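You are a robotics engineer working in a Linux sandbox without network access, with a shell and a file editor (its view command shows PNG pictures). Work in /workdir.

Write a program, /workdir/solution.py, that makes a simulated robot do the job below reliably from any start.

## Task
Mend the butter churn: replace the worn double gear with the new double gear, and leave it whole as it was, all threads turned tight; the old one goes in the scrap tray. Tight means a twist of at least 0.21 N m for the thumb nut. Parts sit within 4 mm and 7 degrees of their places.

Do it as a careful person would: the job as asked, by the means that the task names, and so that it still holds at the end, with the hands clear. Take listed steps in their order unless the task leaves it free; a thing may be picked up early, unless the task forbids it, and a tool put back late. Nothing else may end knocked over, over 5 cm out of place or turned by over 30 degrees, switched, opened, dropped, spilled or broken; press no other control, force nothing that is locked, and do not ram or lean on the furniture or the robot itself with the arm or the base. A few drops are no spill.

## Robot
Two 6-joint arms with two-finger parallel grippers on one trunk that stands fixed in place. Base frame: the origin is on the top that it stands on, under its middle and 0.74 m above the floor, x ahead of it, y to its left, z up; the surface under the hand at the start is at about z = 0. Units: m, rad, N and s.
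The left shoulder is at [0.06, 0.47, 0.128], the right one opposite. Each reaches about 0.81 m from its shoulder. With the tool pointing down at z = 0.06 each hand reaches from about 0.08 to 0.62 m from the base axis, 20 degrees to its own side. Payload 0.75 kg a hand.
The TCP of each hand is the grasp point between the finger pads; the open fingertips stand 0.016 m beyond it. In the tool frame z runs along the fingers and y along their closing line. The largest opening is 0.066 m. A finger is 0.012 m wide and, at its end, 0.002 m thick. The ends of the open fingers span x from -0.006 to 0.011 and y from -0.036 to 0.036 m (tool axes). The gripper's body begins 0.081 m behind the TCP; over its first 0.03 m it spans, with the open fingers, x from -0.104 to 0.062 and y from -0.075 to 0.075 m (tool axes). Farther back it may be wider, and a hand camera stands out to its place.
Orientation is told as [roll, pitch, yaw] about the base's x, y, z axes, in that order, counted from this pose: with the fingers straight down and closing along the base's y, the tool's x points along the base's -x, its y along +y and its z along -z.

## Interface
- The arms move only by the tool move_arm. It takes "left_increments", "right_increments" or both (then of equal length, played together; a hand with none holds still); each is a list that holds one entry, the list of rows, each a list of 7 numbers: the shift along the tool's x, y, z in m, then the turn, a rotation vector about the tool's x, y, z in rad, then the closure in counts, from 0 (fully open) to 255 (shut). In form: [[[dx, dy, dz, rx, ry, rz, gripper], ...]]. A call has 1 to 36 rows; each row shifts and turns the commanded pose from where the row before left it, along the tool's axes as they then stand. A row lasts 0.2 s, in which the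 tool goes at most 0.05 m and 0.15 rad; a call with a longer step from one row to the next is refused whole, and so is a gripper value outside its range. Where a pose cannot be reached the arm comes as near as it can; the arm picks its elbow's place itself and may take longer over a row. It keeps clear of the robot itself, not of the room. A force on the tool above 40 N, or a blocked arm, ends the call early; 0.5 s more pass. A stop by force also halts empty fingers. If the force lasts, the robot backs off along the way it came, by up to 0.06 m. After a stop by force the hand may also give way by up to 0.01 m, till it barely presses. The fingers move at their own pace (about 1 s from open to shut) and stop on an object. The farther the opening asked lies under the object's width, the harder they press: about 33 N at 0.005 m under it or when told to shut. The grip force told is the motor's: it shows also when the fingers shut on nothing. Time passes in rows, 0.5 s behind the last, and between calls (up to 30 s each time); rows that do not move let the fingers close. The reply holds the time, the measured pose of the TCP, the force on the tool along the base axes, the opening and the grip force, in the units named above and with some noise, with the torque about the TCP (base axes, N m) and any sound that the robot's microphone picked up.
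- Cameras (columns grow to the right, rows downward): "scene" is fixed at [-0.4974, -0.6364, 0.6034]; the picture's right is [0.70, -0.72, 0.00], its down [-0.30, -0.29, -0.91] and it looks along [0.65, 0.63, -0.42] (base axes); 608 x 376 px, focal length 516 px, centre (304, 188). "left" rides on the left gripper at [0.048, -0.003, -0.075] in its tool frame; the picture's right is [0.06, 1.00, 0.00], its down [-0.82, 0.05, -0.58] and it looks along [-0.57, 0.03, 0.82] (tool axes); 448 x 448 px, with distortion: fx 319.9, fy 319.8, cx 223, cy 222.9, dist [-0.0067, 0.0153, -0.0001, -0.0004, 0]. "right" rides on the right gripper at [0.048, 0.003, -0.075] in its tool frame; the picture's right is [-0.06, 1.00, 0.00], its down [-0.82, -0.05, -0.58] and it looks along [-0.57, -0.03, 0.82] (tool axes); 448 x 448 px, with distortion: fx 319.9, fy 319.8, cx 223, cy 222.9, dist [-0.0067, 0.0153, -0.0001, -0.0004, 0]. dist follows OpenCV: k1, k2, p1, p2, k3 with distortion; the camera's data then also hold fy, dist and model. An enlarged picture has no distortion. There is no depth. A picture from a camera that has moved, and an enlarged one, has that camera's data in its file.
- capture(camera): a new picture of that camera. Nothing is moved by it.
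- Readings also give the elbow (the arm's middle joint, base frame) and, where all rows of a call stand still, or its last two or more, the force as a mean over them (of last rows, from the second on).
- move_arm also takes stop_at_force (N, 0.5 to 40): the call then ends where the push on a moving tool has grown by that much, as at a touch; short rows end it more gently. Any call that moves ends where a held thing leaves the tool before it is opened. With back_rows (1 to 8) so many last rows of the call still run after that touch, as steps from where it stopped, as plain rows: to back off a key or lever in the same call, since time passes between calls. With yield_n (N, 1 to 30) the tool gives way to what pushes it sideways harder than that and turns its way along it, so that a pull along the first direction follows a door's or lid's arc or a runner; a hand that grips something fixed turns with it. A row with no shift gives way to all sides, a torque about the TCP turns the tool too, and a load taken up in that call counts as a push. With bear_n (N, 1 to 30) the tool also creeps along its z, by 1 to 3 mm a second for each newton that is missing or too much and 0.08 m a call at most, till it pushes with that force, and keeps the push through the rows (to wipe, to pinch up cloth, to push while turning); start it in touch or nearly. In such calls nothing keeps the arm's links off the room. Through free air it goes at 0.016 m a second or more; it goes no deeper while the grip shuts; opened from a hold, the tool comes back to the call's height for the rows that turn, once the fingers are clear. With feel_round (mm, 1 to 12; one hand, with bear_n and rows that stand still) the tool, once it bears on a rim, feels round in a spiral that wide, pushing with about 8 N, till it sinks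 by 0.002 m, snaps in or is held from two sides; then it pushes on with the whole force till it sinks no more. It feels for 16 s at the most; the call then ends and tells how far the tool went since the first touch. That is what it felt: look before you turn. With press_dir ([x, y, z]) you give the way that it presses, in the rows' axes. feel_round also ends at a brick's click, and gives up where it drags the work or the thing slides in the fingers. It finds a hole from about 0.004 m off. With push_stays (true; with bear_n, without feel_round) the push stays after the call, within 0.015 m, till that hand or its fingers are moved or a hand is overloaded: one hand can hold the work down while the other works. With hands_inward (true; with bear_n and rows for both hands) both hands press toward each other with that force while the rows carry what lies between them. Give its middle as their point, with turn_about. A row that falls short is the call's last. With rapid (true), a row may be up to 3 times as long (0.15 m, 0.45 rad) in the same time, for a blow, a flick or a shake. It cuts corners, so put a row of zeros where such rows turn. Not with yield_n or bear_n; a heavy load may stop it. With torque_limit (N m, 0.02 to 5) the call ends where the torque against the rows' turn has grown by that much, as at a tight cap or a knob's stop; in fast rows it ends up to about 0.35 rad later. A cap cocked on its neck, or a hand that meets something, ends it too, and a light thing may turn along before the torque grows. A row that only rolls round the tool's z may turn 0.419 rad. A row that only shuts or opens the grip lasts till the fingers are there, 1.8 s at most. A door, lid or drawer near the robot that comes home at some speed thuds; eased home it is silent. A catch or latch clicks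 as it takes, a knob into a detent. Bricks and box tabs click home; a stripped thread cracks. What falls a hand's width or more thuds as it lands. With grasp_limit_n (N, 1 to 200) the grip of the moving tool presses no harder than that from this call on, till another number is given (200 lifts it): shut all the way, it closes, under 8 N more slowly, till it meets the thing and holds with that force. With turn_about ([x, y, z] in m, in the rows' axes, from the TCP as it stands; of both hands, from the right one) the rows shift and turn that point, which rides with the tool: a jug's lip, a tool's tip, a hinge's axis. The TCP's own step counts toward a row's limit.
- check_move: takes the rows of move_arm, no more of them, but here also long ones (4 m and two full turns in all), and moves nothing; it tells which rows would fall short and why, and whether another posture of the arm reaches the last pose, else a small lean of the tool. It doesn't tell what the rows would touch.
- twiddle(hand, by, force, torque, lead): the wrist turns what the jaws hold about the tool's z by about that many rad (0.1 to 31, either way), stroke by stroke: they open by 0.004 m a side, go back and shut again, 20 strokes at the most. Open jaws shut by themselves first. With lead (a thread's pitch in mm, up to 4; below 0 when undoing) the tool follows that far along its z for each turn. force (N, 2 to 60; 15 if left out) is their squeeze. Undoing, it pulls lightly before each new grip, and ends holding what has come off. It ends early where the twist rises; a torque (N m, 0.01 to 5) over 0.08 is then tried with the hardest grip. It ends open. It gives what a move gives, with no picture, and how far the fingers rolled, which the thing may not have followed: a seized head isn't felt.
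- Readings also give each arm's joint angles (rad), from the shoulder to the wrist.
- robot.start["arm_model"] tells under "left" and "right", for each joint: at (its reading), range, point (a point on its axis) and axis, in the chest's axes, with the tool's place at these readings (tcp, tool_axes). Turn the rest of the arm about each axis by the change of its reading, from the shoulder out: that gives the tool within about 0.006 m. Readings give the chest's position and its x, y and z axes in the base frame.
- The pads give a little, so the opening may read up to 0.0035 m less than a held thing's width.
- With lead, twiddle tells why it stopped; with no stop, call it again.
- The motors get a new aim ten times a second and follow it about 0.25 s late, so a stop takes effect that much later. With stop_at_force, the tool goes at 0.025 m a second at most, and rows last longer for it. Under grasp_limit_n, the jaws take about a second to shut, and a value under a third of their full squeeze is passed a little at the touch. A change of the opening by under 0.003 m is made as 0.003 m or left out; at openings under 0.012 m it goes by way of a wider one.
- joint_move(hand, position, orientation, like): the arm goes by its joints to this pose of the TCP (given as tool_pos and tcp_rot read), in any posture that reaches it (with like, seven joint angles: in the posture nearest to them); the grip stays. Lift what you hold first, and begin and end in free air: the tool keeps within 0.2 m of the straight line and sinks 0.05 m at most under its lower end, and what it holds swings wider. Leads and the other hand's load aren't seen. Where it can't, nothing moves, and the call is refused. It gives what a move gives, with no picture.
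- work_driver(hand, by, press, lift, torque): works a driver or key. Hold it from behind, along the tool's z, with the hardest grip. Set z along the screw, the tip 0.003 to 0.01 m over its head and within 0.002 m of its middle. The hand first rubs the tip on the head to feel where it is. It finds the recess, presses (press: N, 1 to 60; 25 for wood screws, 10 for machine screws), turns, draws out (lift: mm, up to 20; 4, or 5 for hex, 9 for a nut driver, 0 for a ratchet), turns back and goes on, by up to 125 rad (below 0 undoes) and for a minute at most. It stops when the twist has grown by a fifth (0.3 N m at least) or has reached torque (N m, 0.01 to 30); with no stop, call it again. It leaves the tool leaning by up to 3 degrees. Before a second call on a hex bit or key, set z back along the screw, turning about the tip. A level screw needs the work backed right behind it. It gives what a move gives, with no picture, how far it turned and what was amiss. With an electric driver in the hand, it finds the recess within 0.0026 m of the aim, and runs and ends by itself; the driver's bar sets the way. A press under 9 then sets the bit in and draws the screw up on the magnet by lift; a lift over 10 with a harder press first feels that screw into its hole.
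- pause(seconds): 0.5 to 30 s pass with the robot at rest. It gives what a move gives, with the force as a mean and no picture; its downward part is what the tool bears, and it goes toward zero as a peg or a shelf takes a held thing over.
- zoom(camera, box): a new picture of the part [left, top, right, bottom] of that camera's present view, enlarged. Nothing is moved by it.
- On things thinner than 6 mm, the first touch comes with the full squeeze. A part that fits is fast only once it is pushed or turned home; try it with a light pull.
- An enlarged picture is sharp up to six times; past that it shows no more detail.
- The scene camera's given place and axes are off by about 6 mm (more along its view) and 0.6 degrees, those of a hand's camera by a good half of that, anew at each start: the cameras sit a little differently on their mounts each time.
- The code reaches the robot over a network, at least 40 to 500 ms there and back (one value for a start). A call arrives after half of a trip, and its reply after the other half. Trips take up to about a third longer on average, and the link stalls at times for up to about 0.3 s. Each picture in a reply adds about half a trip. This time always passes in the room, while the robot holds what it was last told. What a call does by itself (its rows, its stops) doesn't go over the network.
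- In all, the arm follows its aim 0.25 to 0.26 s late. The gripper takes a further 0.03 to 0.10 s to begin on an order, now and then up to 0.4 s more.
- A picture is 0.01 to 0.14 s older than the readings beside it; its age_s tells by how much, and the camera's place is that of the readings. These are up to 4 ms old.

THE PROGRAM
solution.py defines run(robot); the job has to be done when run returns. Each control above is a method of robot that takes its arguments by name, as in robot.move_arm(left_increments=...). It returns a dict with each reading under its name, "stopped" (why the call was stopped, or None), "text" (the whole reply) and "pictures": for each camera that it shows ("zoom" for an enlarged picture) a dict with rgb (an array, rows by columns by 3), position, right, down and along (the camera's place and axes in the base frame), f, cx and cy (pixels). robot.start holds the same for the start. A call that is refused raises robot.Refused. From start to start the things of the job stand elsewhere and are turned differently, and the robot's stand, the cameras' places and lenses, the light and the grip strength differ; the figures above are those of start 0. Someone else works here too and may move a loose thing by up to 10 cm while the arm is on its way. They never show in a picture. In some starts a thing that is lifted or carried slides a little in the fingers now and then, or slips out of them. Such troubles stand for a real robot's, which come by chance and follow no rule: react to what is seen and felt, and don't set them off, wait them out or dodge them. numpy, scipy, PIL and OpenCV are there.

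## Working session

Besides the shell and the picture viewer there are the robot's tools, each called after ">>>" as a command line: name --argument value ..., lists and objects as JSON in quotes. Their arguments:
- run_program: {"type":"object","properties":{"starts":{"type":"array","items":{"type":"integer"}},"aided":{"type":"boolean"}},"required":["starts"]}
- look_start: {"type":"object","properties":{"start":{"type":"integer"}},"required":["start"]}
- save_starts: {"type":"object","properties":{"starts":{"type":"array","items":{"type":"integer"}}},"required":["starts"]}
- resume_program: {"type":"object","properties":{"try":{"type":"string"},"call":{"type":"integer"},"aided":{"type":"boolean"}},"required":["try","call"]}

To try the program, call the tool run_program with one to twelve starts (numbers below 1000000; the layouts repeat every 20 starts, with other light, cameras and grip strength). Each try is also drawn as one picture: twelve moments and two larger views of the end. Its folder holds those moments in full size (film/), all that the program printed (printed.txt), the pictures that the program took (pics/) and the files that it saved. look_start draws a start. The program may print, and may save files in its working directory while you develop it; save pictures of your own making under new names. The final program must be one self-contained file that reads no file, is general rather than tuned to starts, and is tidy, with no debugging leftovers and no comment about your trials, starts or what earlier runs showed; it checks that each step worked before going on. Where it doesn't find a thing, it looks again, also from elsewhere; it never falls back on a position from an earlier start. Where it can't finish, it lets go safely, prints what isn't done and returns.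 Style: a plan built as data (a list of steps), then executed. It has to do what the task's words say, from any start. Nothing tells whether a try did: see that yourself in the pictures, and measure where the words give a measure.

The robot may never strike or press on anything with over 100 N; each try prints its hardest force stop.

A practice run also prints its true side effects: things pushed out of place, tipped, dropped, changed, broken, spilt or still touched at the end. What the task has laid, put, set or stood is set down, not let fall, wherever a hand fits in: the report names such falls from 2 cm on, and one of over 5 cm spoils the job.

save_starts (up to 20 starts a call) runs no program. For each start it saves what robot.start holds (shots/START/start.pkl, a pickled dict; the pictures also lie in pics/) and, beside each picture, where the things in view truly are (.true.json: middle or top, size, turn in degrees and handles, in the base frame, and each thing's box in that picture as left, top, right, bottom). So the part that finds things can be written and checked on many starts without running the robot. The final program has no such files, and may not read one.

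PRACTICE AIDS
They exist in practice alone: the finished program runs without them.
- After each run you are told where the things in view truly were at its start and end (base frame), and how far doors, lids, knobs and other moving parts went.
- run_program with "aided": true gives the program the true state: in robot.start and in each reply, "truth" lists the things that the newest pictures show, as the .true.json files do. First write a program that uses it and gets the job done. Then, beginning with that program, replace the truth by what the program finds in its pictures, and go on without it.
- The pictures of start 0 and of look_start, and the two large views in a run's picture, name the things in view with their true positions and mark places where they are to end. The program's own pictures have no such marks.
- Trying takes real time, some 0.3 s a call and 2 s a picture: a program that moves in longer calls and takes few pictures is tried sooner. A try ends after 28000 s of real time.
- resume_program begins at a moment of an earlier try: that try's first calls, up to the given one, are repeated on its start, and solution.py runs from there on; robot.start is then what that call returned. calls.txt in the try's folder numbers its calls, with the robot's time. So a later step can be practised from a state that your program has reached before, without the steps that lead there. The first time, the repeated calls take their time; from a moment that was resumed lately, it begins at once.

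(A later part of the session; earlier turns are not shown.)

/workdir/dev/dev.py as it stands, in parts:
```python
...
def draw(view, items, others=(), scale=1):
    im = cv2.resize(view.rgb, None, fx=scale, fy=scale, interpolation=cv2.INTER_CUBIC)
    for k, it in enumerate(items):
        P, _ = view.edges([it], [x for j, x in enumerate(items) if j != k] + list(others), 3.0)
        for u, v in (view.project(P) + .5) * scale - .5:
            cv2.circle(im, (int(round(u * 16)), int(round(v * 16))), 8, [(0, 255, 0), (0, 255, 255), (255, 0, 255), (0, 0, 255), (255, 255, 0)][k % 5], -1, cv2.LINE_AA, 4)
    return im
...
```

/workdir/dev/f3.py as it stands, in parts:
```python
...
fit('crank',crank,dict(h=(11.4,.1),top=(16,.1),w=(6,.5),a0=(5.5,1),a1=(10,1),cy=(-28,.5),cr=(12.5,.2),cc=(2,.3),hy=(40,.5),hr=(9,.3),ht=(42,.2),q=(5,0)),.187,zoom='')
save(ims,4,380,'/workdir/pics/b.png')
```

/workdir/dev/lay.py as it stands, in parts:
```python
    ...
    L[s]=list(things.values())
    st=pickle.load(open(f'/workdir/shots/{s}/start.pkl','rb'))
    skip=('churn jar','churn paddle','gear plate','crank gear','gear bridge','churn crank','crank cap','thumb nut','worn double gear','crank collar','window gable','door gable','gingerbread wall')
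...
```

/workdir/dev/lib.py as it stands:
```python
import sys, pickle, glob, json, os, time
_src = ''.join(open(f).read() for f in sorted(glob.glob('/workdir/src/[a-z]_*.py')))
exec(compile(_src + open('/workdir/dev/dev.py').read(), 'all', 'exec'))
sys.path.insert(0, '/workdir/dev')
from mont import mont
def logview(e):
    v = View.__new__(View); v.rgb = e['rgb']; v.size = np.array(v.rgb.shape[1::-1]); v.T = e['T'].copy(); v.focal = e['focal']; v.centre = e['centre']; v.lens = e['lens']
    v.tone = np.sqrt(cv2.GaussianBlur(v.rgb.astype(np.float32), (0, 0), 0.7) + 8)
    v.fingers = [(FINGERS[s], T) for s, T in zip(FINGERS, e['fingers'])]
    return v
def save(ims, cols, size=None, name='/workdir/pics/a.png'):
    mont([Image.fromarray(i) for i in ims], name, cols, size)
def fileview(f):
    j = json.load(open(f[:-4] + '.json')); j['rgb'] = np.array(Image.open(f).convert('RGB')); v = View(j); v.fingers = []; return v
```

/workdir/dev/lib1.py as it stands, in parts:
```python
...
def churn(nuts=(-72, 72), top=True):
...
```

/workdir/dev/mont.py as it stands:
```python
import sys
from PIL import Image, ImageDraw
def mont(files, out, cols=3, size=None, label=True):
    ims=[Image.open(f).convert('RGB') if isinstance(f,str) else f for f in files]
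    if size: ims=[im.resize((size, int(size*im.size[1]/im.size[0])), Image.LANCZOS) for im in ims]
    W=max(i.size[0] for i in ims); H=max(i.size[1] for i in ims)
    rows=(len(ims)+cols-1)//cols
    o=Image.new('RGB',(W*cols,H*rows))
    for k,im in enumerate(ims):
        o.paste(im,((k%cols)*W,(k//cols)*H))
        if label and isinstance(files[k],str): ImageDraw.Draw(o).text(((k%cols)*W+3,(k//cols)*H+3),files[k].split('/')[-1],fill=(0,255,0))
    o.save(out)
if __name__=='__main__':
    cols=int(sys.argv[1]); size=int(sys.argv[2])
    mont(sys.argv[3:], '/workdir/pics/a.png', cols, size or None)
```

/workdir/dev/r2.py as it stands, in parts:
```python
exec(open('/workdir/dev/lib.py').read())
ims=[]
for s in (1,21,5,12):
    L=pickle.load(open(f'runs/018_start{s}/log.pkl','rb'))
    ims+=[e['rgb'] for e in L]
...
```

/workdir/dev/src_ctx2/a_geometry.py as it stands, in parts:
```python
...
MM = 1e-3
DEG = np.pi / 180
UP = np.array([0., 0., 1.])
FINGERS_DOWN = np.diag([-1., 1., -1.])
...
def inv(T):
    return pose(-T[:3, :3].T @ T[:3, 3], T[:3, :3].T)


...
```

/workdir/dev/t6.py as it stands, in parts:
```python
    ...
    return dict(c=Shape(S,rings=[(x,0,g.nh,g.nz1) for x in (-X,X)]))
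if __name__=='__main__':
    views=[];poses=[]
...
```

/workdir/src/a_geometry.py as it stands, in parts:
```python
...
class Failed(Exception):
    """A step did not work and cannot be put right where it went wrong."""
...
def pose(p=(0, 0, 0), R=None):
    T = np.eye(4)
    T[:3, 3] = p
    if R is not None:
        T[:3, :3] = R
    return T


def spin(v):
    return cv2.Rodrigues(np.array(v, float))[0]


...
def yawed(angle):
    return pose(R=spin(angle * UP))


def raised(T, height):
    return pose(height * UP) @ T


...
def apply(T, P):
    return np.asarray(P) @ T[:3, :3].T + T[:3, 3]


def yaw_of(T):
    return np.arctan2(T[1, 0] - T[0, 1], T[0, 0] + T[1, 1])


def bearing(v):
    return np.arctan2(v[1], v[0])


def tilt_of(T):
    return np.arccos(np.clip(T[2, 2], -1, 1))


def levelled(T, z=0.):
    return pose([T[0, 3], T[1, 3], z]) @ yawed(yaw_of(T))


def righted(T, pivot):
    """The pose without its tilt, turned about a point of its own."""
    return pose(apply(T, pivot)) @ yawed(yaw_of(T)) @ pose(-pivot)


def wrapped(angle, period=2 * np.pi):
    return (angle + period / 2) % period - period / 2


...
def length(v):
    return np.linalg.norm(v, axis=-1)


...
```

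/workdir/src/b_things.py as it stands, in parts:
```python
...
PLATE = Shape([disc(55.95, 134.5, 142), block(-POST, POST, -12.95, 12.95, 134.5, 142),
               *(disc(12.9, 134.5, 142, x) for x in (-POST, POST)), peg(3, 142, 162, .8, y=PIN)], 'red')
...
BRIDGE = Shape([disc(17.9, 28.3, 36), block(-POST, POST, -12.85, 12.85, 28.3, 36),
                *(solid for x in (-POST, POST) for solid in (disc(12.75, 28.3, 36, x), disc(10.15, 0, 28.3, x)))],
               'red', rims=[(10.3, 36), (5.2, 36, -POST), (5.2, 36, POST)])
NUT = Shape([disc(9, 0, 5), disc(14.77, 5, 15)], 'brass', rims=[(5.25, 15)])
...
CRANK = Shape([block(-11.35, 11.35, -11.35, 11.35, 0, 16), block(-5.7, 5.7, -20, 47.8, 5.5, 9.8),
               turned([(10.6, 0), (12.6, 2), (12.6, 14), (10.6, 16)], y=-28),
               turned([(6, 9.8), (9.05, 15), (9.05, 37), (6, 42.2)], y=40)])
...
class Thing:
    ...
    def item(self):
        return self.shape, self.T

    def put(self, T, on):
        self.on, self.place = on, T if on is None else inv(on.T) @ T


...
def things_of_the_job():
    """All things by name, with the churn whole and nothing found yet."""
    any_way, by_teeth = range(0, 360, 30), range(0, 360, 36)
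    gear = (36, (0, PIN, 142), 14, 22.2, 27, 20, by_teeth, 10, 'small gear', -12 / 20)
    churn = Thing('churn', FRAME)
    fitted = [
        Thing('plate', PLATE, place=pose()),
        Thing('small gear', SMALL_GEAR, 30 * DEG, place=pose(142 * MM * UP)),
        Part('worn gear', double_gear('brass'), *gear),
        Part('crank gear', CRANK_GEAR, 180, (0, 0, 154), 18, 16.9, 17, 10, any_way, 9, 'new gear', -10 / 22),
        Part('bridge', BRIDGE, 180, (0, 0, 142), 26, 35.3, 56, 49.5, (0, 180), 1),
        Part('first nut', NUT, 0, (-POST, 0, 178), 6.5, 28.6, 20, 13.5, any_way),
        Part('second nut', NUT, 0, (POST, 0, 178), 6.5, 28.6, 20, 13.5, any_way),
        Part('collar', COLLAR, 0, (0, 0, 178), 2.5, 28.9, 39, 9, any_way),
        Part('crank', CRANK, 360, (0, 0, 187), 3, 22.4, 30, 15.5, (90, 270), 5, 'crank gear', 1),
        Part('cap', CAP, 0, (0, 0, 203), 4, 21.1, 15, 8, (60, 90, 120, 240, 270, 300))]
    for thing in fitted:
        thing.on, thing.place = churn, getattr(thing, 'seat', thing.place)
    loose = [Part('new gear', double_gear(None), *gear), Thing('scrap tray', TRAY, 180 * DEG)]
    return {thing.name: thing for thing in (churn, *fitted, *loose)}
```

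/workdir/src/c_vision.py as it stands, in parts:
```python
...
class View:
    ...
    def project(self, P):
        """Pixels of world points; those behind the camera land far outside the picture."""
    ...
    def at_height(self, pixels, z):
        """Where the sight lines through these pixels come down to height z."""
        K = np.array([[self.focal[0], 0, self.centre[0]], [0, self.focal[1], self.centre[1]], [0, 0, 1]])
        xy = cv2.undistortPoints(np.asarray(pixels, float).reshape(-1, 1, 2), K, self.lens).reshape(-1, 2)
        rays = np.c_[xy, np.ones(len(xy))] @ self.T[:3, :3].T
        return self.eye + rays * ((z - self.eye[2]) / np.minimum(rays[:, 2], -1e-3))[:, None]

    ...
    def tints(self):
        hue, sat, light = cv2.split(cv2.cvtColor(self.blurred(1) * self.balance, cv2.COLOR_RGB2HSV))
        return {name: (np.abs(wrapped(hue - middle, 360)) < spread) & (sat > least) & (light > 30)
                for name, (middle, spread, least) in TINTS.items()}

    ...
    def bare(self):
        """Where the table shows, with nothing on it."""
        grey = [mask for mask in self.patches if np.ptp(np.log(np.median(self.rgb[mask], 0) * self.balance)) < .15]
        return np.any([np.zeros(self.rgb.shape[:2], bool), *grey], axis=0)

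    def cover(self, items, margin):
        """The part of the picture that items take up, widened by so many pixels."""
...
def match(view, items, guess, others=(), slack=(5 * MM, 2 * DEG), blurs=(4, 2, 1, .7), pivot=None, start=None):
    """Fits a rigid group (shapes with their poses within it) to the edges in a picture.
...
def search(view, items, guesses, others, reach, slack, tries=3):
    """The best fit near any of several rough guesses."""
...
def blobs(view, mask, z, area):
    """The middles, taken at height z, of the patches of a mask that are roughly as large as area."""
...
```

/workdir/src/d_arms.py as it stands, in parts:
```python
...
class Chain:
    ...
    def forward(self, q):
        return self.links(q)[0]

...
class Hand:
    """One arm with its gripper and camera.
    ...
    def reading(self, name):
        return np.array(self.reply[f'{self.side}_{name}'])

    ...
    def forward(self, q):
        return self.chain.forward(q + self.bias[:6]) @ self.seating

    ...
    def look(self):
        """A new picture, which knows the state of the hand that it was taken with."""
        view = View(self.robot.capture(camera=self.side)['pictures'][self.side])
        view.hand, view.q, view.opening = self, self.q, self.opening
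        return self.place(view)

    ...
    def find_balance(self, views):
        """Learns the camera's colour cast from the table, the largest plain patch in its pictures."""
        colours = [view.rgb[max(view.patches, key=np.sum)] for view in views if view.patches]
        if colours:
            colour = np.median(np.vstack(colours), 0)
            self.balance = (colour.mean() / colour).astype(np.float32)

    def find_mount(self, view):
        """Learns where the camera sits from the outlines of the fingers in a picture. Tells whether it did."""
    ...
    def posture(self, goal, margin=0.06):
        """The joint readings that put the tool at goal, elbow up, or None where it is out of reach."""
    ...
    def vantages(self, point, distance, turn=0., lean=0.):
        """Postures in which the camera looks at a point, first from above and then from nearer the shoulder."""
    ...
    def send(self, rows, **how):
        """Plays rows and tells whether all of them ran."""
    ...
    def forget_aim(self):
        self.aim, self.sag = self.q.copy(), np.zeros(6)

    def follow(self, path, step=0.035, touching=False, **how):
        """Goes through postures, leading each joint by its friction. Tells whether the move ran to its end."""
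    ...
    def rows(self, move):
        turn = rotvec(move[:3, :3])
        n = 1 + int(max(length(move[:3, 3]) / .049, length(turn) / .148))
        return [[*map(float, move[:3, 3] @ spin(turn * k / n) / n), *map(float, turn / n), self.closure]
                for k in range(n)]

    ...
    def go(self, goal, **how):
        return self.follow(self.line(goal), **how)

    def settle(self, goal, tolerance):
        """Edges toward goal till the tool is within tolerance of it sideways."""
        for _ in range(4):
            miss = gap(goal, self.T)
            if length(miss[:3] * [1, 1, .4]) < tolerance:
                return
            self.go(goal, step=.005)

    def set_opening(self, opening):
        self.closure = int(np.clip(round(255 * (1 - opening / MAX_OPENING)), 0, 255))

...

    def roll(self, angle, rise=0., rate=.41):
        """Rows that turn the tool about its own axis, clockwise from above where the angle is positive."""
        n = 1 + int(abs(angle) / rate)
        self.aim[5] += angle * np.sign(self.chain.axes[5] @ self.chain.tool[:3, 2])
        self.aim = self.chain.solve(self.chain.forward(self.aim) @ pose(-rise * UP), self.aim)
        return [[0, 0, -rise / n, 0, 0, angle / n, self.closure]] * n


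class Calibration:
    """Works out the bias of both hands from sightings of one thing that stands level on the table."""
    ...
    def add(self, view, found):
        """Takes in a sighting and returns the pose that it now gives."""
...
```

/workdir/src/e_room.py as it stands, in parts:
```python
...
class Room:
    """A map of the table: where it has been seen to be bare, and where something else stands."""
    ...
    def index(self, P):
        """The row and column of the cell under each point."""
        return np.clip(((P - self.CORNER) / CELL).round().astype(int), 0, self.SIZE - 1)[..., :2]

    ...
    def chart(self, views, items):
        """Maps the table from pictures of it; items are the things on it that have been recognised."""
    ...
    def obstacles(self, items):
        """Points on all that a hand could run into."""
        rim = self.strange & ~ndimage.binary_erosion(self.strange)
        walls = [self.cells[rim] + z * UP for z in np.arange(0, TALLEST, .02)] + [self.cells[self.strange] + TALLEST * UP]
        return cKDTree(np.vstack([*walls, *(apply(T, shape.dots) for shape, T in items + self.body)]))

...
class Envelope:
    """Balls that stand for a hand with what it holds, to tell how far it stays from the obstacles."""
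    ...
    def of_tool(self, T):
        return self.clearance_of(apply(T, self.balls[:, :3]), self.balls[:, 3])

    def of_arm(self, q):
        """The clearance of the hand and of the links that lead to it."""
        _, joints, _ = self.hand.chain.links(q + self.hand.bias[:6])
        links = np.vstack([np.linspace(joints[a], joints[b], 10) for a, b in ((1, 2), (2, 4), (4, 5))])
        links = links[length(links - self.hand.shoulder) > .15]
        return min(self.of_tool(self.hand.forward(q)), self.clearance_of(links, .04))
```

```bash
cd /workdir && cat > src/f_senses.py <<'EOF'

# ---------------------------------------------------------------- knowing where things are

SURE = .62   # the share of a thing's edges that have to show where they should
SLACK = dict(loose=np.r_[4 * MM, 4 * MM, 2 * MM, .7 * DEG, .7 * DEG, 3 * DEG],
             seated=np.r_[1 * MM, 1 * MM, 2 * MM, .7 * DEG, .7 * DEG, 3 * DEG],
             held=(2 * MM, 1.5 * DEG), churn=(4 * MM, 1 * DEG), wide=(6 * MM, 4 * DEG), unknown=(15 * MM, 5 * DEG))
SURVEY = [(.2, 10), (.2, 45), (.32, 45), (.32, 75), (.2, 75), (.2, 100)]   # distance and bearing from the shoulder
SIGHTINGS = [(.26, 0, 0), (.24, 70, 0), (.24, -70, .03), (.24, 0, .12)]   # distance, turn and lean for calibrating
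HIGH = .36


class Scene:
    """Keeps track of the things, finds them in pictures and moves the hands about between them."""

    def __init__(self, robot):
        self.hands = [Hand(robot, side) for side in ('left', 'right')]
        self.things = things_of_the_job()
        self.churn, self.tray = self.things['churn'], self.things['scrap tray']
        self.room = Room(self.hands)
        self.busy = None

    def group(self, thing):
        return [other for other in self.things.values() if other.on is thing] + [thing]

    def items(self, but=()):
        """Shape and pose of all things whose place is known."""
        lost = [member for thing in self.things.values() if thing.place is None for member in self.group(thing)]
        return [thing.item for thing in self.things.values() if thing not in [*but, *lost]]

    # -- getting about

    def envelope(self, hand, but=(), opening=None):
        load = self.group(hand)[:-1]
        return Envelope(hand, self.room.obstacles(self.items([*but, *load])), opening or hand.opening,
                        [(part.shape, part.place) for part in load])

    def high_posture(self, hand, distance, angle):
        inward = -np.sign(hand.shoulder[1])
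        return hand.posture(pose(hand.shoulder * [1, 1, 0]) @ yawed(inward * angle * DEG)
                            @ pose([distance, 0, HIGH], FINGERS_DOWN))

    def travel(self, hand, q):
        """Brings a hand to a posture by the lowest way that is clear, with the other hand out of the way."""
        if q is None:
            raise Failed(f'the {hand.side} hand does not reach')
        if self.busy not in (None, hand):
            self.rest()
        self.busy, envelope = hand, self.envelope(hand)
        enough = min(envelope.of_arm(hand.q), envelope.of_arm(q)) - 3 * MM
        routes = []
        for height in (.1, .18, .26, .3, .33, HIGH):
            route = hand.route(q, height)
            routes.append((min(map(envelope.of_arm, route)), route))
            if routes[-1][0] >= enough:
                break
        if not hand.follow(max(routes, key=lambda pair: pair[0])[1]):
            raise Failed(f'the {hand.side} hand was stopped on its way')

    def rest(self):
        if self.busy:
            self.travel(self.busy, self.high_posture(self.busy, .2, 0))
        self.busy = None

    def look_at(self, hand, point, distance, turn=0., lean=0.):
        envelope = self.envelope(hand)
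        self.travel(hand, next((q for q in hand.vantages(point, distance, turn, lean)
                                if envelope.of_arm(q) > 15 * MM), None))
        return hand.look()

    def nearest(self, point):
        return sorted(self.hands, key=lambda hand: length(hand.shoulder - point))

    def survey(self):
        """Pictures of the whole table, taken as they are asked for."""
        for hand, place in product(self.hands, SURVEY):
            self.travel(hand, self.high_posture(hand, *place))
            yield hand.look()

    # -- seeing

    def parted(self, view, thing):
        """A thing with all that is on it, as a rigid group, and all else that may hide it."""
        group = self.group(thing)
        return ([(member.shape, pose() if member is thing else member.place) for member in group],
                self.items(but=group) + view.fingers)

    def see(self, view, thing):
        """Tells whether a thing is about where it is thought to be, and if so notes just where."""
        rigid, others = self.parted(view, thing)
        kind = ('churn' if thing is self.churn else 'loose' if thing.on is None
                else 'held' if thing.on in self.hands else 'seated')
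        guess = thing.T if kind == 'held' else righted(thing.T, rigid[0][0].middle)
        found = match(view, rigid, guess, others, SLACK[kind], (3, 2, 1, .7))
        if found.score < .75:
            again = search(view, rigid, [guess], others, 30, SLACK['wide'])
            found = again if again.score > found.score + .1 else found
        if found.score > SURE:
            thing.put(found.T, thing.on)
        return found.score > SURE

    def recognise(self, view, thing, spot, yaws=None):
        """The best fit of a thing that stands near a spot on the table, turned any way."""
        rigid, others = self.parted(view, thing)
        if yaws is None:
            yaws = np.arange(0, thing.period, min(12 * DEG, thing.period / 4)) if thing.period else [0]
        if thing is not self.churn:
            guesses = [pose(spot) @ yawed(yaw) @ pose(-thing.shape.middle * [1, 1, 0]) for yaw in yaws]
            return search(view, rigid, guesses, others, 40, (8 * MM, 2 * DEG))
        plain = [item for item in rigid if item[0] in (PLATE, BRIDGE, NUT, CRANK)]
        guesses = [pose(spot + z * UP) @ yawed(yaw) for yaw in yaws for z in (-.012, .012)]
        rough = search(view, plain, guesses, others, 40, SLACK['unknown'], tries=4)
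        fits = [match(view, rigid, rough.T @ yawed(yaw), others, (4 * MM, 2 * DEG), (3, 2, 1, .7)) for yaw in (0, np.pi)]
        return max(fits, key=lambda fit: fit.score)

    def spots(self, view, thing):
        """Places on the table where a picture shows something that may be the thing."""
        shape = PLATE if thing is self.churn else thing.shape
        mask = view.tints[shape.tint] if shape.tint in ('red', 'blue') else self.unexplained(view, thing)
        area = ConvexHull(shape.corners[:, :2]).volume
        return [spot for spot in blobs(view, mask, shape.middle[2], area)
                if length(self.nearest(spot)[0].shoulder - spot) < .65]

    def unexplained(self, view, thing):
        pixels = np.moveaxis(np.indices(view.rgb.shape[:2])[::-1], 0, -1)
        open_table = ndimage.binary_erosion(self.room.table & ~self.room.strange, iterations=2)
        mask = self.room.at(open_table, view.at_height(pixels, 0)).reshape(pixels.shape[:2])
        mask &= ~view.bare & ~view.cover(self.items(but=[thing]) + self.room.body + view.fingers, 9)
        return ndimage.binary_opening(mask, np.ones((7, 7)))

    def views_round(self, point):
        for hand, (distance, turn) in product(self.nearest(point), ((.33, 0), (.33, 90), (.33, -90))):
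            if length(hand.shoulder - point) < .7:
                yield self.look_at(hand, point, distance, turn * DEG)

    def find(self, thing, views=()):
        """Looks for a thing in the given pictures, round its last place, and then all over the table."""
        last = np.zeros(3) if thing.place is None else thing.T[:3, 3] * [1, 1, 0]
        height = (PLATE if thing is self.churn else thing.shape).middle[2] * UP
        nearby = () if thing.place is None else self.views_round(last + height)
        tried = []
        for view in chain(views, nearby, self.survey()):
            for spot in sorted(self.spots(view, thing), key=lambda spot: length(spot - last)):
                if sum(length(spot - other) < .03 for other in tried) < 2:
                    distance = .13 + length(np.ptp(thing.shape.corners[:, :2], axis=0)) * .6
                    close = self.look_at(self.nearest(spot)[0], spot + height, distance, len(tried))
                    tried.append(spot)
                    spot = min(self.spots(close, thing), key=lambda other: length(other - spot), default=spot)
                    found = self.recognise(close, thing, spot)
                    if found.score > SURE + .05:
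                        return thing.put(found.T, None)
        raise Failed(f'the {thing.name} is not to be found')

    # -- first look

    def look_round(self):
        """Finds the things, maps the table and learns how the arms and cameras differ from their readings."""
        views = list(self.survey())
        for hand in self.hands:
            own = [view for view in views if view.hand is hand]
            hand.find_balance(own)
            if not any(hand.find_mount(view) for view in own[::-1]):
                raise Failed(f'the {hand.side} camera does not show its fingers')
        views = [view.hand.place(view) for view in views]
        self.find_churn(views)
        self.room.chart(views, self.items())
        views = [view.hand.place(view) for view in views + self.calibrate()]
        self.room.chart(views, self.items())
        self.find(self.tray, views)
        self.room.chart(views, self.items())
        self.find(self.things['new gear'], views)
        self.room.chart(views, self.items())

    def find_churn(self, views):
        """Finds the churn without going near it, for the readings are still rough."""
        seen = [(view, spot) for view in views for spot in self.spots(view, self.churn)]
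        seen.sort(key=lambda pair: length(pair[0].project(pair[1] + .15 * UP)[0] - pair[0].centre * [1, .8])
                  + 500 * length(pair[0].eye - pair[1]))
        again = ((view, spot) for view in self.survey() for spot in self.spots(view, self.churn))
        for view, spot in chain(seen, again):
            found = self.recognise(view, self.churn, spot, np.arange(0, np.pi, 10 * DEG))
            if found.score > SURE + .05:
                return self.churn.put(levelled(found.T), None)
        raise Failed('the churn is not to be found')

    def calibrate(self):
        calibration, views = Calibration(self.hands, PLATE.middle), []
        for hand in self.nearest(self.churn.T[:3, 3]):
            count = 0
            for distance, turn, lean in SIGHTINGS * 2:
                view = self.look_at(hand, apply(self.churn.T, .16 * UP), distance, turn * DEG, lean)
                here = self.churn.T[:3, 3] * [1, 1, 0]
                found = self.recognise(view, self.churn, here, yaw_of(self.churn.T) + np.array([-5, 0, 5]) * DEG)
                views.append(view)
                if found.score > SURE:
                    self.churn.put(levelled(calibration.add(view, found)), None)
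                    count += 1
                if count == len(SIGHTINGS):
                    break
            if count < 2:
                raise Failed(f'the {hand.side} camera does not make out the churn')
        return views
EOF
cat > src/g_job.py <<'EOF'

# ---------------------------------------------------------------- handling the parts

TRIES = 4
TRAY_FLOOR = 4 * MM
PITCH, THREAD = 1.25 * MM, 7 * MM   # of the nuts, and how far they rise till they are off
TIGHT = .33                          # N m as read, which includes the wrist's friction
ROLL = 2.85                          # how far the wrist is rolled either way


class Job(Scene):
    """The steps of the job, and the handling that they are made of."""

    # -- choosing how

    def merit(self, envelope, tool, lift):
        """How well a hand gets at a pose and rises from it: its clearance, less a little for stretch and roll."""
        hand = envelope.hand
        q = hand.posture(tool)
        if q is None or abs(q[5]) > 2.7 or hand.posture(raised(tool, lift)) is None:
            return -np.inf
        return envelope.of_arm(q) - .03 * length(tool[:2, 3] - hand.shoulder[:2]) - .001 * abs(q[5])

    def judge(self, hand, part, places):
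        """A function that gives the merit of a grip on the part, were it at one of these places."""
        at_churn = places[0][2, 3] > .1
        envelope = self.envelope(hand, [part, *(self.group(self.churn) if at_churn else ())], part.opening)
        lift = max(part.free + 5 * MM, self.hover(part))
        return lambda grip: max(((self.merit(envelope, T @ grip, lift), T) for T in places), key=lambda pair: pair[0])

    def choose_grip(self, part, goals):
        """The hand and grip that suit the part's place best and, if any does, one of the goals too."""
        options = []
        for hand in self.hands:
            here, there = self.judge(hand, part, [part.T]), self.judge(hand, part, goals or [part.T])
            for grip in part.grips:
                merit = here(grip)[0]
                if merit > -np.inf:
                    options.append((merit + max(there(grip)[0], -1), hand, grip))
        if not options:
            raise Failed(f'the {part.name} is out of reach')
        return max(options, key=lambda option: option[0])[1:]

    def choose_goal(self, hand, part, goals):
        merit, goal = self.judge(hand, part, goals)(inv(part.place))
        return goal if merit > -np.inf else None

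    def free_place(self, hand, part, takers):
        """A pose on the bare table at which this hand can leave the part and the takers can get at it."""
        free, cells = self.room.free(self.items(but=[part])), self.room.cells
        envelope = self.envelope(hand, opening=part.opening)
        spans = np.array([length(cells - taker.shoulder * [1, 1, 0]) for taker in {hand, *takers}])
        cost = spans.max(0) + .5 * length(cells - self.churn.T[:3, 3])
        turns = np.array([0, 1, -1, 2, -2, 3, -3, 4, -4, 5, -5, 6]) * 30 * DEG
        for margin in (22 * MM, 12 * MM):
            usable = (free > margin + 10 * MM) & (spans.min(0) > .18) & (spans.max(0) < .56)
            for spot, turn in product(cells[usable][np.argsort(cost[usable])], turns):
                tool = spin((bearing(spot - hand.shoulder) + turn) * UP) @ FINGERS_DOWN
                goal = levelled(pose(spot, tool @ part.place[:3, :3]))
                if (self.room.at(free, apply(goal, part.shape.dots)).min() > margin
                        and envelope.of_tool(goal @ inv(part.place)) > .7 * margin
                        and self.merit(envelope, goal @ inv(part.place), .08) > .7 * margin - .02
                        and all(self.gets_at(taker, part, goal) for taker in takers)):
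                    return goal
        raise Failed(f'there is no room on the table for the {part.name}')

    def gets_at(self, hand, part, place):
        judge = self.judge(hand, part, [place])
        return any(judge(grip)[0] > -.005 for grip in part.grips)

    @staticmethod
    def hover(part):
        """How far the hand rises from its grip to be clear of the part."""
        return part.shape.top - part.tips + 15 * MM

    # -- looking

    def glance(self, hand, thing):
        """Looks at a thing, first at what it is on, and tells whether it is where it should be."""
        view = hand.look()
        return all(self.see(view, other) for other in ([thing.on] if isinstance(thing.on, Thing) else []) + [thing])

    def glance_with(self, hand, part, thing):
        """Looks at the part in the hand and, if one is given, at the thing that it is to be put on."""
        self.feel(hand, part)
        view = hand.look()
        self.see(view, part)
        return thing is None or self.see(view, thing)

    def feel(self, hand, part):
        if hand.opening < part.width - 6 * MM:
            part.put(levelled(part.T), None)
            raise Failed(f'the {part.name} slipped out of the fingers')

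    # -- taking

    def reach_for(self, part, goals=()):
        """Puts the open fingers of a hand round the part, and returns that hand."""
        for _ in range(TRIES):
            hand, grip = self.choose_grip(part, goals)
            hand.set_opening(part.opening)
            self.travel(hand, hand.posture(raised(part.T @ grip, self.hover(part))))
            if not self.glance(hand, part):
                self.find(part.on or part)
                continue
            above = raised(part.T @ grip, self.hover(part) - 8 * MM)
            hand.go(above, step=.01)
            if hand.go(part.T @ grip, step=.005, stop_at_force=10):
                hand.settle(part.T @ grip, 1 * MM)
                return hand
            hand.go(above, step=.01)
        raise Failed(f'the fingers do not get round the {part.name}')

    def close_on(self, hand, part):
        hand.grip(0, grasp_limit_n=200)
        if abs(hand.opening - part.width) > 2.5 * MM:
            hand.grip(part.opening)
            hand.go(raised(hand.T, self.hover(part)), step=.01)
            raise Failed(f'the {part.name} was missed')
        part.put(part.T, hand)
        part.place[1, 3] = 0

    def take(self, part, goals=()):
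        """Lifts a part off the table or the churn, and returns the hand that has it."""
        if part.on in self.hands:
            return part.on
        lift = part.free if part.on is self.churn else 15 * MM
        hand = self.reach_for(part, goals)
        self.close_on(hand, part)
        if not hand.go(raised(hand.T, lift), step=.005, stop_at_force=15):
            raise Failed(f'the {part.name} does not come away')
        self.feel(hand, part)
        return hand

    def fetch(self, part, goals):
        """Gets a part into a hand that reaches one of the goals, by way of the table if need be."""
        for _ in range(2):
            hand = self.take(part, goals)
            if self.choose_goal(hand, part, goals) is not None:
                return hand
            self.park(hand, part, takers=[other for other in self.hands if other is not hand])
        raise Failed(f'no hand can bring the {part.name} to its place')

    # -- putting down

    def bring(self, hand, part, goal):
        self.travel(hand, hand.posture(goal @ inv(part.place)))
        self.feel(hand, part)

    def touch_down(self, hand, part, goal):
        """Lowers the part till it stands, and tells whether that was at the height of the goal."""
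        hand.go(raised(goal, 9 * MM) @ inv(part.place), step=.008)
        touched = not hand.go(raised(goal, -9 * MM) @ inv(part.place), step=.002, stop_at_force=4, touching=True)
        if touched and abs(part.T[2, 3] - goal[2, 3]) < 5 * MM:
            return True
        hand.go(raised(goal, .04) @ inv(part.place), step=.01)
        return False

    def let_go(self, hand, part, on):
        """Opens the fingers, rises clear of the part and checks that it has stayed."""
        part.put(part.T, on)
        hand.grip(part.opening)
        hand.go(raised(hand.T, self.hover(part)), step=.01)
        if not self.glance(hand, part):
            raise Failed(f'the {part.name} is not where it was put')

    def park(self, hand, part, takers=()):
        goal = self.free_place(hand, part, takers)
        self.bring(hand, part, raised(goal, .04))
        self.glance_with(hand, part, None)
        if not self.touch_down(hand, part, goal):
            self.room.bare &= length(self.room.cells - goal[:3, 3]) > .03
            raise Failed(f'the {part.name} found no level place on the table')
        self.let_go(hand, part, None)

    # -- fitting

    def seat_of(self, part, short=0.):
        """The pose in which a part belongs, turned to mesh with the one that it follows."""
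        lead = self.things.get(part.follows)
        yaw = part.ratio * wrapped(yaw_of(lead.place), lead.period) if lead else 0
        return self.churn.T @ raised(part.seat, short) @ yawed(yaw)

    def insert(self, part, short=0.):
        """Slides a part down onto its pin, shaft or studs, to within short of its seat, and keeps hold of it."""
        turns = np.arange(0, 2 * np.pi, part.period) if 0 < part.period < np.pi else [0]
        hand = self.fetch(part, [self.seat_of(part) @ yawed(turn) for turn in turns])
        goal = self.choose_goal(hand, part, [self.seat_of(part) @ yawed(turn) for turn in turns])
        turn = inv(self.seat_of(part)) @ goal

        def tool(height):
            return self.seat_of(part, height) @ turn @ inv(part.place)

        def missing():
            return (inv(self.seat_of(part, short)) @ part.T)[2, 3]

        self.bring(hand, part, self.seat_of(part, part.free + 5 * MM) @ turn)
        if not self.glance_with(hand, part, self.churn):
            self.find(self.churn)
            raise Failed('the churn was not in its place')
        hand.go(tool(part.free), step=.005)
        for _ in range(TRIES):
            hand.go(tool(part.snug + 3.5 * MM), step=.005, stop_at_force=10)
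            self.glance_with(hand, part, self.churn)
            hand.settle(tool(part.snug + 3 * MM), .5 * MM)
            hand.go(tool(part.snug + 1.5 * MM), step=.003)
            for wiggle in range(4):
                hand.go(tool(short - 6 * MM), step=.003, stop_at_force=5, touching=True)
                self.feel(hand, part)
                if missing() < 2.5 * MM:
                    return hand
                if wiggle < 3:
                    hand.wiggle((1.5 + wiggle) * MM, part.play)
            hand.go(raised(hand.T, part.free - short - missing()), step=.005)
        raise Failed(f'the {part.name} does not go on')

    def check_seated(self, part):
        off = inv(part.seat) @ part.place
        if part.on is not self.churn or length(off[:3, 3]) > 2.5 * MM or tilt_of(off) > 5 * DEG:
            raise Failed(f'the {part.name} is not in its seat')

    # -- threads

    def roll_range(self, hand):
        """How far the wrist can roll either way without coming near the trunk."""
        envelope = self.envelope(hand, self.group(self.churn))
        least = min(10 * MM, envelope.of_tool(hand.T) - 2 * MM)
        ends = []
        for way in (-1, 1):
            roll = hand.q[5]
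            while way * roll < ROLL and envelope.of_tool(hand.forward(np.r_[hand.q[:5], roll + way * .15])) > least:
                roll = np.clip(roll + way * .15, -ROLL, ROLL)
            ends.append(roll)
        return ends

    def regrip(self, hand, nut, roll, squeeze):
        """Opens, rolls the wrist to that angle, looks at the nut and takes it again."""
        hand.grip(nut.opening)
        hand.send(hand.roll(roll - hand.q[5]))
        self.glance(hand, nut)
        grip = nut.T @ nut.grips[0]
        hand.settle(nut.T @ yawed(yaw_of(hand.T @ inv(grip))) @ nut.grips[0], .8 * MM)
        hand.grip(0, grasp_limit_n=squeeze)

    def turn(self, hand, nut, roll, **how):
        """Turns the nut by rolling the wrist to that angle; returns the turn and whether nothing stopped it."""
        start, height = hand.q[5], nut.place[2, 3] - nut.seat[2, 3]

        def rise(angle):
            return np.clip(height - angle * PITCH / (2 * np.pi), 0, THREAD) - height

        done = hand.send(hand.roll(roll - start, rise(roll - start)), **how)
        nut.place = raised(nut.place, rise(hand.q[5] - start))
        return hand.q[5] - start, done

    def tighten(self, hand):
        """Twists on in small steps, and tells whether the twist got to what is needed."""
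        start = hand.q[5]
        while hand.q[5] < min(ROLL, start + 1):
            if not hand.send(hand.roll(.006)) or abs(hand.reading('moment')[2]) > TIGHT:
                break
        return abs(hand.reading('moment')[2]) > TIGHT

    # -- the steps

    def lay_aside(self, name):
        part = self.things[name]
        if part.on is None:
            return self.find(part)
        self.park(self.take(part), part)

    def unscrew(self, name):
        nut = self.things[name]
        if nut.on is self.churn:
            hand = self.reach_for(nut)
            low, high = self.roll_range(hand)
            left = (THREAD / PITCH + .6) * 2 * np.pi
            for _ in range(40):
                self.regrip(hand, nut, high, 200)
                left += self.turn(hand, nut, low)[0]
                if left < 0:
                    break
            self.close_on(hand, nut)
            if not hand.go(raised(hand.T, nut.free - THREAD), step=.005, stop_at_force=10):
                self.let_go(hand, nut, self.churn)
                raise Failed(f'the {name} does not come off')
        self.lay_aside(name)

    def scrap(self, name):
        part = self.things[name]

        def goals():
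            return [levelled(self.tray.T, self.tray.T[2, 3] + TRAY_FLOOR) @ yawed(k * np.pi / 4) for k in range(8)]

        hand = self.fetch(part, goals())
        self.bring(hand, part, raised(self.choose_goal(hand, part, goals()), .09))
        if not self.glance_with(hand, part, self.tray):
            self.find(self.tray)
            raise Failed('the scrap tray was not in its place')
        if not self.touch_down(hand, part, self.choose_goal(hand, part, goals())):
            raise Failed(f'the {name} does not come to rest in the tray')
        self.let_go(hand, part, self.tray)

    def fit(self, name):
        part = self.things[name]
        hand = self.insert(part)
        self.let_go(hand, part, self.churn)
        self.check_seated(part)

    def screw_on(self, name):
        nut = self.things[name]
        if nut.on is self.churn:
            hand = self.reach_for(nut)
        else:
            hand = self.insert(nut, short=THREAD)
            nut.put(nut.T, self.churn)
        low, high = self.roll_range(hand)
        left = (THREAD / PITCH + 4) * 2 * np.pi
        while left > 0:
            self.regrip(hand, nut, low, 12)
            turned, ran_free = self.turn(hand, nut, high, torque_limit=.1)
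            left -= max(turned, 1)
            if not ran_free:
                self.regrip(hand, nut, (low + high) / 2, 200)
                if self.tighten(hand):
                    break
        self.let_go(hand, nut, self.churn)
        self.check_seated(nut)
        if left <= 0:
            raise Failed(f'the {name} does not get tight')
EOF
cat > src/h_plan.py <<'EOF'

# ---------------------------------------------------------------- the plan

PLAN = [
    ('look_round',),
    ('lay_aside', 'cap'),
    ('lay_aside', 'crank'),
    ('lay_aside', 'collar'),
    ('unscrew', 'first nut'),
    ('unscrew', 'second nut'),
    ('lay_aside', 'bridge'),
    ('lay_aside', 'crank gear'),
    ('scrap', 'worn gear'),
    ('fit', 'new gear'),
    ('fit', 'crank gear'),
    ('fit', 'bridge'),
    ('screw_on', 'second nut'),
    ('screw_on', 'first nut'),
    ('fit', 'collar'),
    ('fit', 'crank'),
    ('fit', 'cap'),
    ('rest',),
]


def carry_out(job, action, *names):
    """Does one step, beginning it anew where something goes wrong. Tells whether it is done."""
    for _ in range(3):
        try:
            getattr(job, action)(*names)
            return True
        except (Failed, job.hands[0].robot.Refused) as trouble:
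            print(f'{action}: {trouble}')
    return False


def run(robot):
    job = Job(robot)
    for k, step in enumerate(PLAN):
        if not carry_out(job, *step):
            print('Not done:', '; '.join(' '.join(step) for step in PLAN[k:]))
            return
EOF
python3 - <<'EOF'
p='/workdir/src/d_arms.py'; s=open(p).read()
s=s.replace('''    def roll(self, angle, rise=0., rate=.41):''','''    def wiggle(self, radius, angle):
        """Circles and turns to and fro under a light push, as one does with a part that sticks."""
        phases = np.linspace(0, 4 * np.pi, 25)
        size = np.minimum(1, np.minimum(phases, phases[::-1]) / 2)
        poses = [pose(s * radius * np.array([np.cos(a), np.sin(a), 0]), spin(s * angle * np.sin(a / 2) * UP))
                 for a, s in zip(phases, size)]
        self.send([row for A, B in zip(poses, poses[1:]) for row in self.rows(inv(A) @ B)], bear_n=3)
        self.forget_aim()

    def roll(self, angle, rise=0., rate=.41):''')
open(p,'w').write(s)
EOF
cat > dev/o1.py <<'EOF'
exec(open('/workdir/dev/lib.py').read())
class FakeRobot:
    class Refused(Exception): pass
    def __init__(s, start): s.start = start
def load(d):
    st = pickle.load(open(d + '/start.pkl', 'rb')); job = Job(FakeRobot(st)); views = []
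    for e in pickle.load(open(d + '/log.pkl', 'rb')):
        v = logview(e); v.balance = np.ones(3, np.float32); v.hand = job.hands[e['side'] == 'right']; v.q = e['q']; v.opening = .066; v.hand.mount = e['mount']; views.append(v)
    for h in job.hands: h.find_balance([v for v in views if v.hand is h]); print(h.balance)
    return job, [v.hand.place(v) for v in views]
def mapim(room, items=()):
    im = np.zeros(room.bare.shape + (3,), np.uint8); im[room.table] = 70; im[room.bare] = 200; im[room.strange] = (im[room.strange] * .4 + [150, 0, 0]).astype(np.uint8)
    im = cv2.resize(im, None, fx=5, fy=5, interpolation=cv2.INTER_NEAREST)
    for shape, T in list(items) + room.body:
        for p in apply(T, shape.dots): cv2.circle(im, tuple(int(x) for x in ((p - room.CORNER) / CELL * 5 + 2)[[1, 0]]), 1, (0, 0, 255), -1)
    return im[::-1, ::-1].copy()
if __name__ == '__main__':
    ims = []; maps = []
    for s in (1, 21, 5, 12):
        job, views = load(f'runs/018_start{s}')
        rec = Scene.recognise
        def logged(self, view, thing, spot, yaws=None):
            t = time.time(); f = rec(self, view, thing, spot, yaws); print('  rec', view.hand.side, views.index(view), spot, '%.2f' % f.score, f.count, f.T[:3, 3] * 1e3, yaw_of(f.T) / DEG, tilt_of(f.T) / DEG, '%.1fs' % (time.time() - t))
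            ims.append(draw(view, [(sh, f.T @ p) for sh, p in self.parted(view, thing)[0]], view.fingers)); return f
        job.recognise = logged.__get__(job)
        job.find_churn(views); job.room.chart(views, job.items()); maps.append(mapim(job.room, job.items()))
        print('tray', [np.round(p, 2) for v in views for p in job.spots(v, job.tray)])
        print('gear', [np.round(p, 2) for v in views for p in job.spots(v, job.things['new gear'])])
    save(ims, 4, 400); save(maps, 2, None, '/workdir/pics/b.png')
EOF
python3 dev/o1.py
```

```text
[1.   0.96 1.04]
[0.67 1.11 1.64]
  rec right 8 [ 0.17 -0.16  0.  ] 0.85 841 [ 169.93 -149.37   -3.22] -118.82477117064154 1.128494459854044 1.4s
tray [array([0.3 , 0.11, 0.  ]), array([0.3, 0.1, 0. ]), array([0.31, 0.11, 0.  ]), array([0.32, 0.12, 0.  ]), array([0.29, 0.09, 0.  ])]
gear [array([0.52, 0.56, 0.  ]), array([0.15, 0.12, 0.  ]), array([-0.08,  0.18,  0.  ]), array([0.15, 0.12, 0.  ]), array([ 0.23, -0.02,  0.  ]), array([ 0.28, -0.22,  0.  ]), array([-0.08,  0.24,  0.  ]), array([0.15, 0.13, 0.  ]), array([0.37, 0.07, 0.  ]), array([0.03, 0.07, 0.  ]), array([ 0.19, -0.  ,  0.  ]), array([ 0.1, -0.3,  0. ]), array([ 0.24, -0.21,  0.  ]), array([ 0.15, -0.28,  0.  ]), array([ 0.24, -0.21,  0.  ]), array([ 0.16, -0.29,  0.  ]), array([ 0.25, -0.22,  0.  ]), array([-0.03, -0.08,  0.  ]), array([0.13, 0.08, 0.  ]), array([0.22, 0.09, 0.  ]), array([ 0.16, -0.29,  0.  ]), array([ 0.24, -0.22,  0.  ]), array([-0.02, -0.08,  0.  ]), array([0.13, 0.08, 0.  ]), array([0.22, 0.1 , 0.  ]), array([-0.04,  0.34,  0.  ])]
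[1.   0.98 1.02]
[1.   0.97 1.04]
  rec right 8 [ 0.17 -0.17  0.  ] 0.81 810 [ 170.49 -148.31   -3.14] -118.99011067814172 1.065378640660337 1.4s
tray [array([0.29, 0.11, 0.  ]), array([0.3, 0.1, 0. ]), array([0.31, 0.11, 0.  ]), array([0.31, 0.12, 0.  ]), array([0.29, 0.09, 0.  ]), array([0.26, 0.1 , 0.  ])]
gear [array([0.53, 0.56, 0.  ]), array([0.15, 0.12, 0.  ]), array([0.15, 0.13, 0.  ]), array([ 0.23, -0.02,  0.  ]), array([ 0.28, -0.22,  0.  ]), array([0.15, 0.13, 0.  ]), array([0.37, 0.09, 0.  ]), array([0.03, 0.07, 0.  ]), array([ 0.18, -0.  ,  0.  ]), array([ 0.25, -0.2 ,  0.  ]), array([ 0.15, -0.27,  0.  ]), array([ 0.25, -0.2 ,  0.  ]), array([ 0.16, -0.28,  0.  ]), array([ 0.25, -0.2 ,  0.  ]), array([-0.03, -0.09,  0.  ]), array([0.13, 0.08, 0.  ]), array([ 0.49, -0.02,  0.  ]), array([ 0.15, -0.27,  0.  ]), array([ 0.24, -0.21,  0.  ]), array([-0.02, -0.09,  0.  ]), array([0.13, 0.08, 0.  ]), array([-0.05,  0.13,  0.  ])]
[0.96 0.99 1.05]
[0.93 0.99 1.08]
  rec right 9 [ 0.06 -0.22  0.  ] 0.90 991 [  47.92 -200.66   -4.3 ] -80.8748986198728 2.9117776180632275 1.4s
tray [array([0.25, 0.23, 0.  ]), array([0.26, 0.23, 0.  ]), array([0.28, 0.23, 0.  ]), array([0.29, 0.21, 0.  ]), array([0.23, 0.15, 0.  ]), array([0.23, 0.14, 0.  ])]
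gear [array([0.27, 0.51, 0.  ]), array([0.33, 0.5 , 0.  ]), array([0.07, 0.08, 0.  ]), array([0.17, 0.15, 0.  ]), array([0.11, 0.01, 0.  ]), array([ 0.43, -0.07,  0.  ]), array([ 0.59, -0.12,  0.  ]), array([ 0.58, -0.26,  0.  ]), array([-0.04,  0.22,  0.  ]), array([0.18, 0.14, 0.  ]), array([ 0.45, -0.11,  0.  ]), array([ 0.18, -0.31,  0.  ]), array([ 0.49, -0.3 ,  0.  ]), array([-0.04,  0.25,  0.  ]), array([0.19, 0.13, 0.  ]), array([ 0.23, -0.42,  0.  ]), array([ 0.49, -0.26,  0.  ]), array([0.13, 0.05, 0.  ]), array([0.08, 0.3 , 0.  ]), array([ 0.12, -0.31,  0.  ]), array([0.14, 0.04, 0.  ])]
[1.01 0.97 1.03]
[1.01 0.97 1.03]
  rec right 8 [ 0.15 -0.25  0.  ] 0.83 996 [ 147.67 -250.03   -4.95] -20.5894495549975 4.054813883326094 1.6s
tray [array([0.24, 0.08, 0.  ]), array([0.23, 0.07, 0.  ]), array([0.2 , 0.07, 0.  ]), array([0.28, 0.  , 0.  ]), array([0.26, 0.02, 0.  ]), array([0.25, 0.05, 0.  ])]
gear [array([0.22, 0.14, 0.  ]), array([0.09, 0.11, 0.  ]), array([0.24, 0.14, 0.  ]), array([0.09, 0.11, 0.  ]), array([-0.06,  0.05,  0.  ]), array([0.19, 0.1 , 0.  ]), array([0.22, 0.13, 0.  ]), array([0.09, 0.1 , 0.  ]), array([0.18, 0.08, 0.  ]), array([-0.07,  0.03,  0.  ]), array([ 0.35, -0.35,  0.  ]), array([ 0.36, -0.32,  0.  ]), array([ 0.55, -0.07,  0.  ]), array([ 0.09, -0.08,  0.  ]), array([ 0.23, -0.35,  0.  ]), array([-0.06, -0.23,  0.  ]), array([-0.01, -0.11,  0.  ]), array([ 0.29, -0.2 ,  0.  ]), array([ 0.07, -0.09,  0.  ]), array([0.13, 0.03, 0.  ]), array([ 0.49, -0.02,  0.  ]), array([ 0.27, -0.3 ,  0.  ]), array([ 0.31, -0.16,  0.  ]), array([ 0.13, -0.12,  0.  ]), array([0.14, 0.04, 0.  ])]
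```

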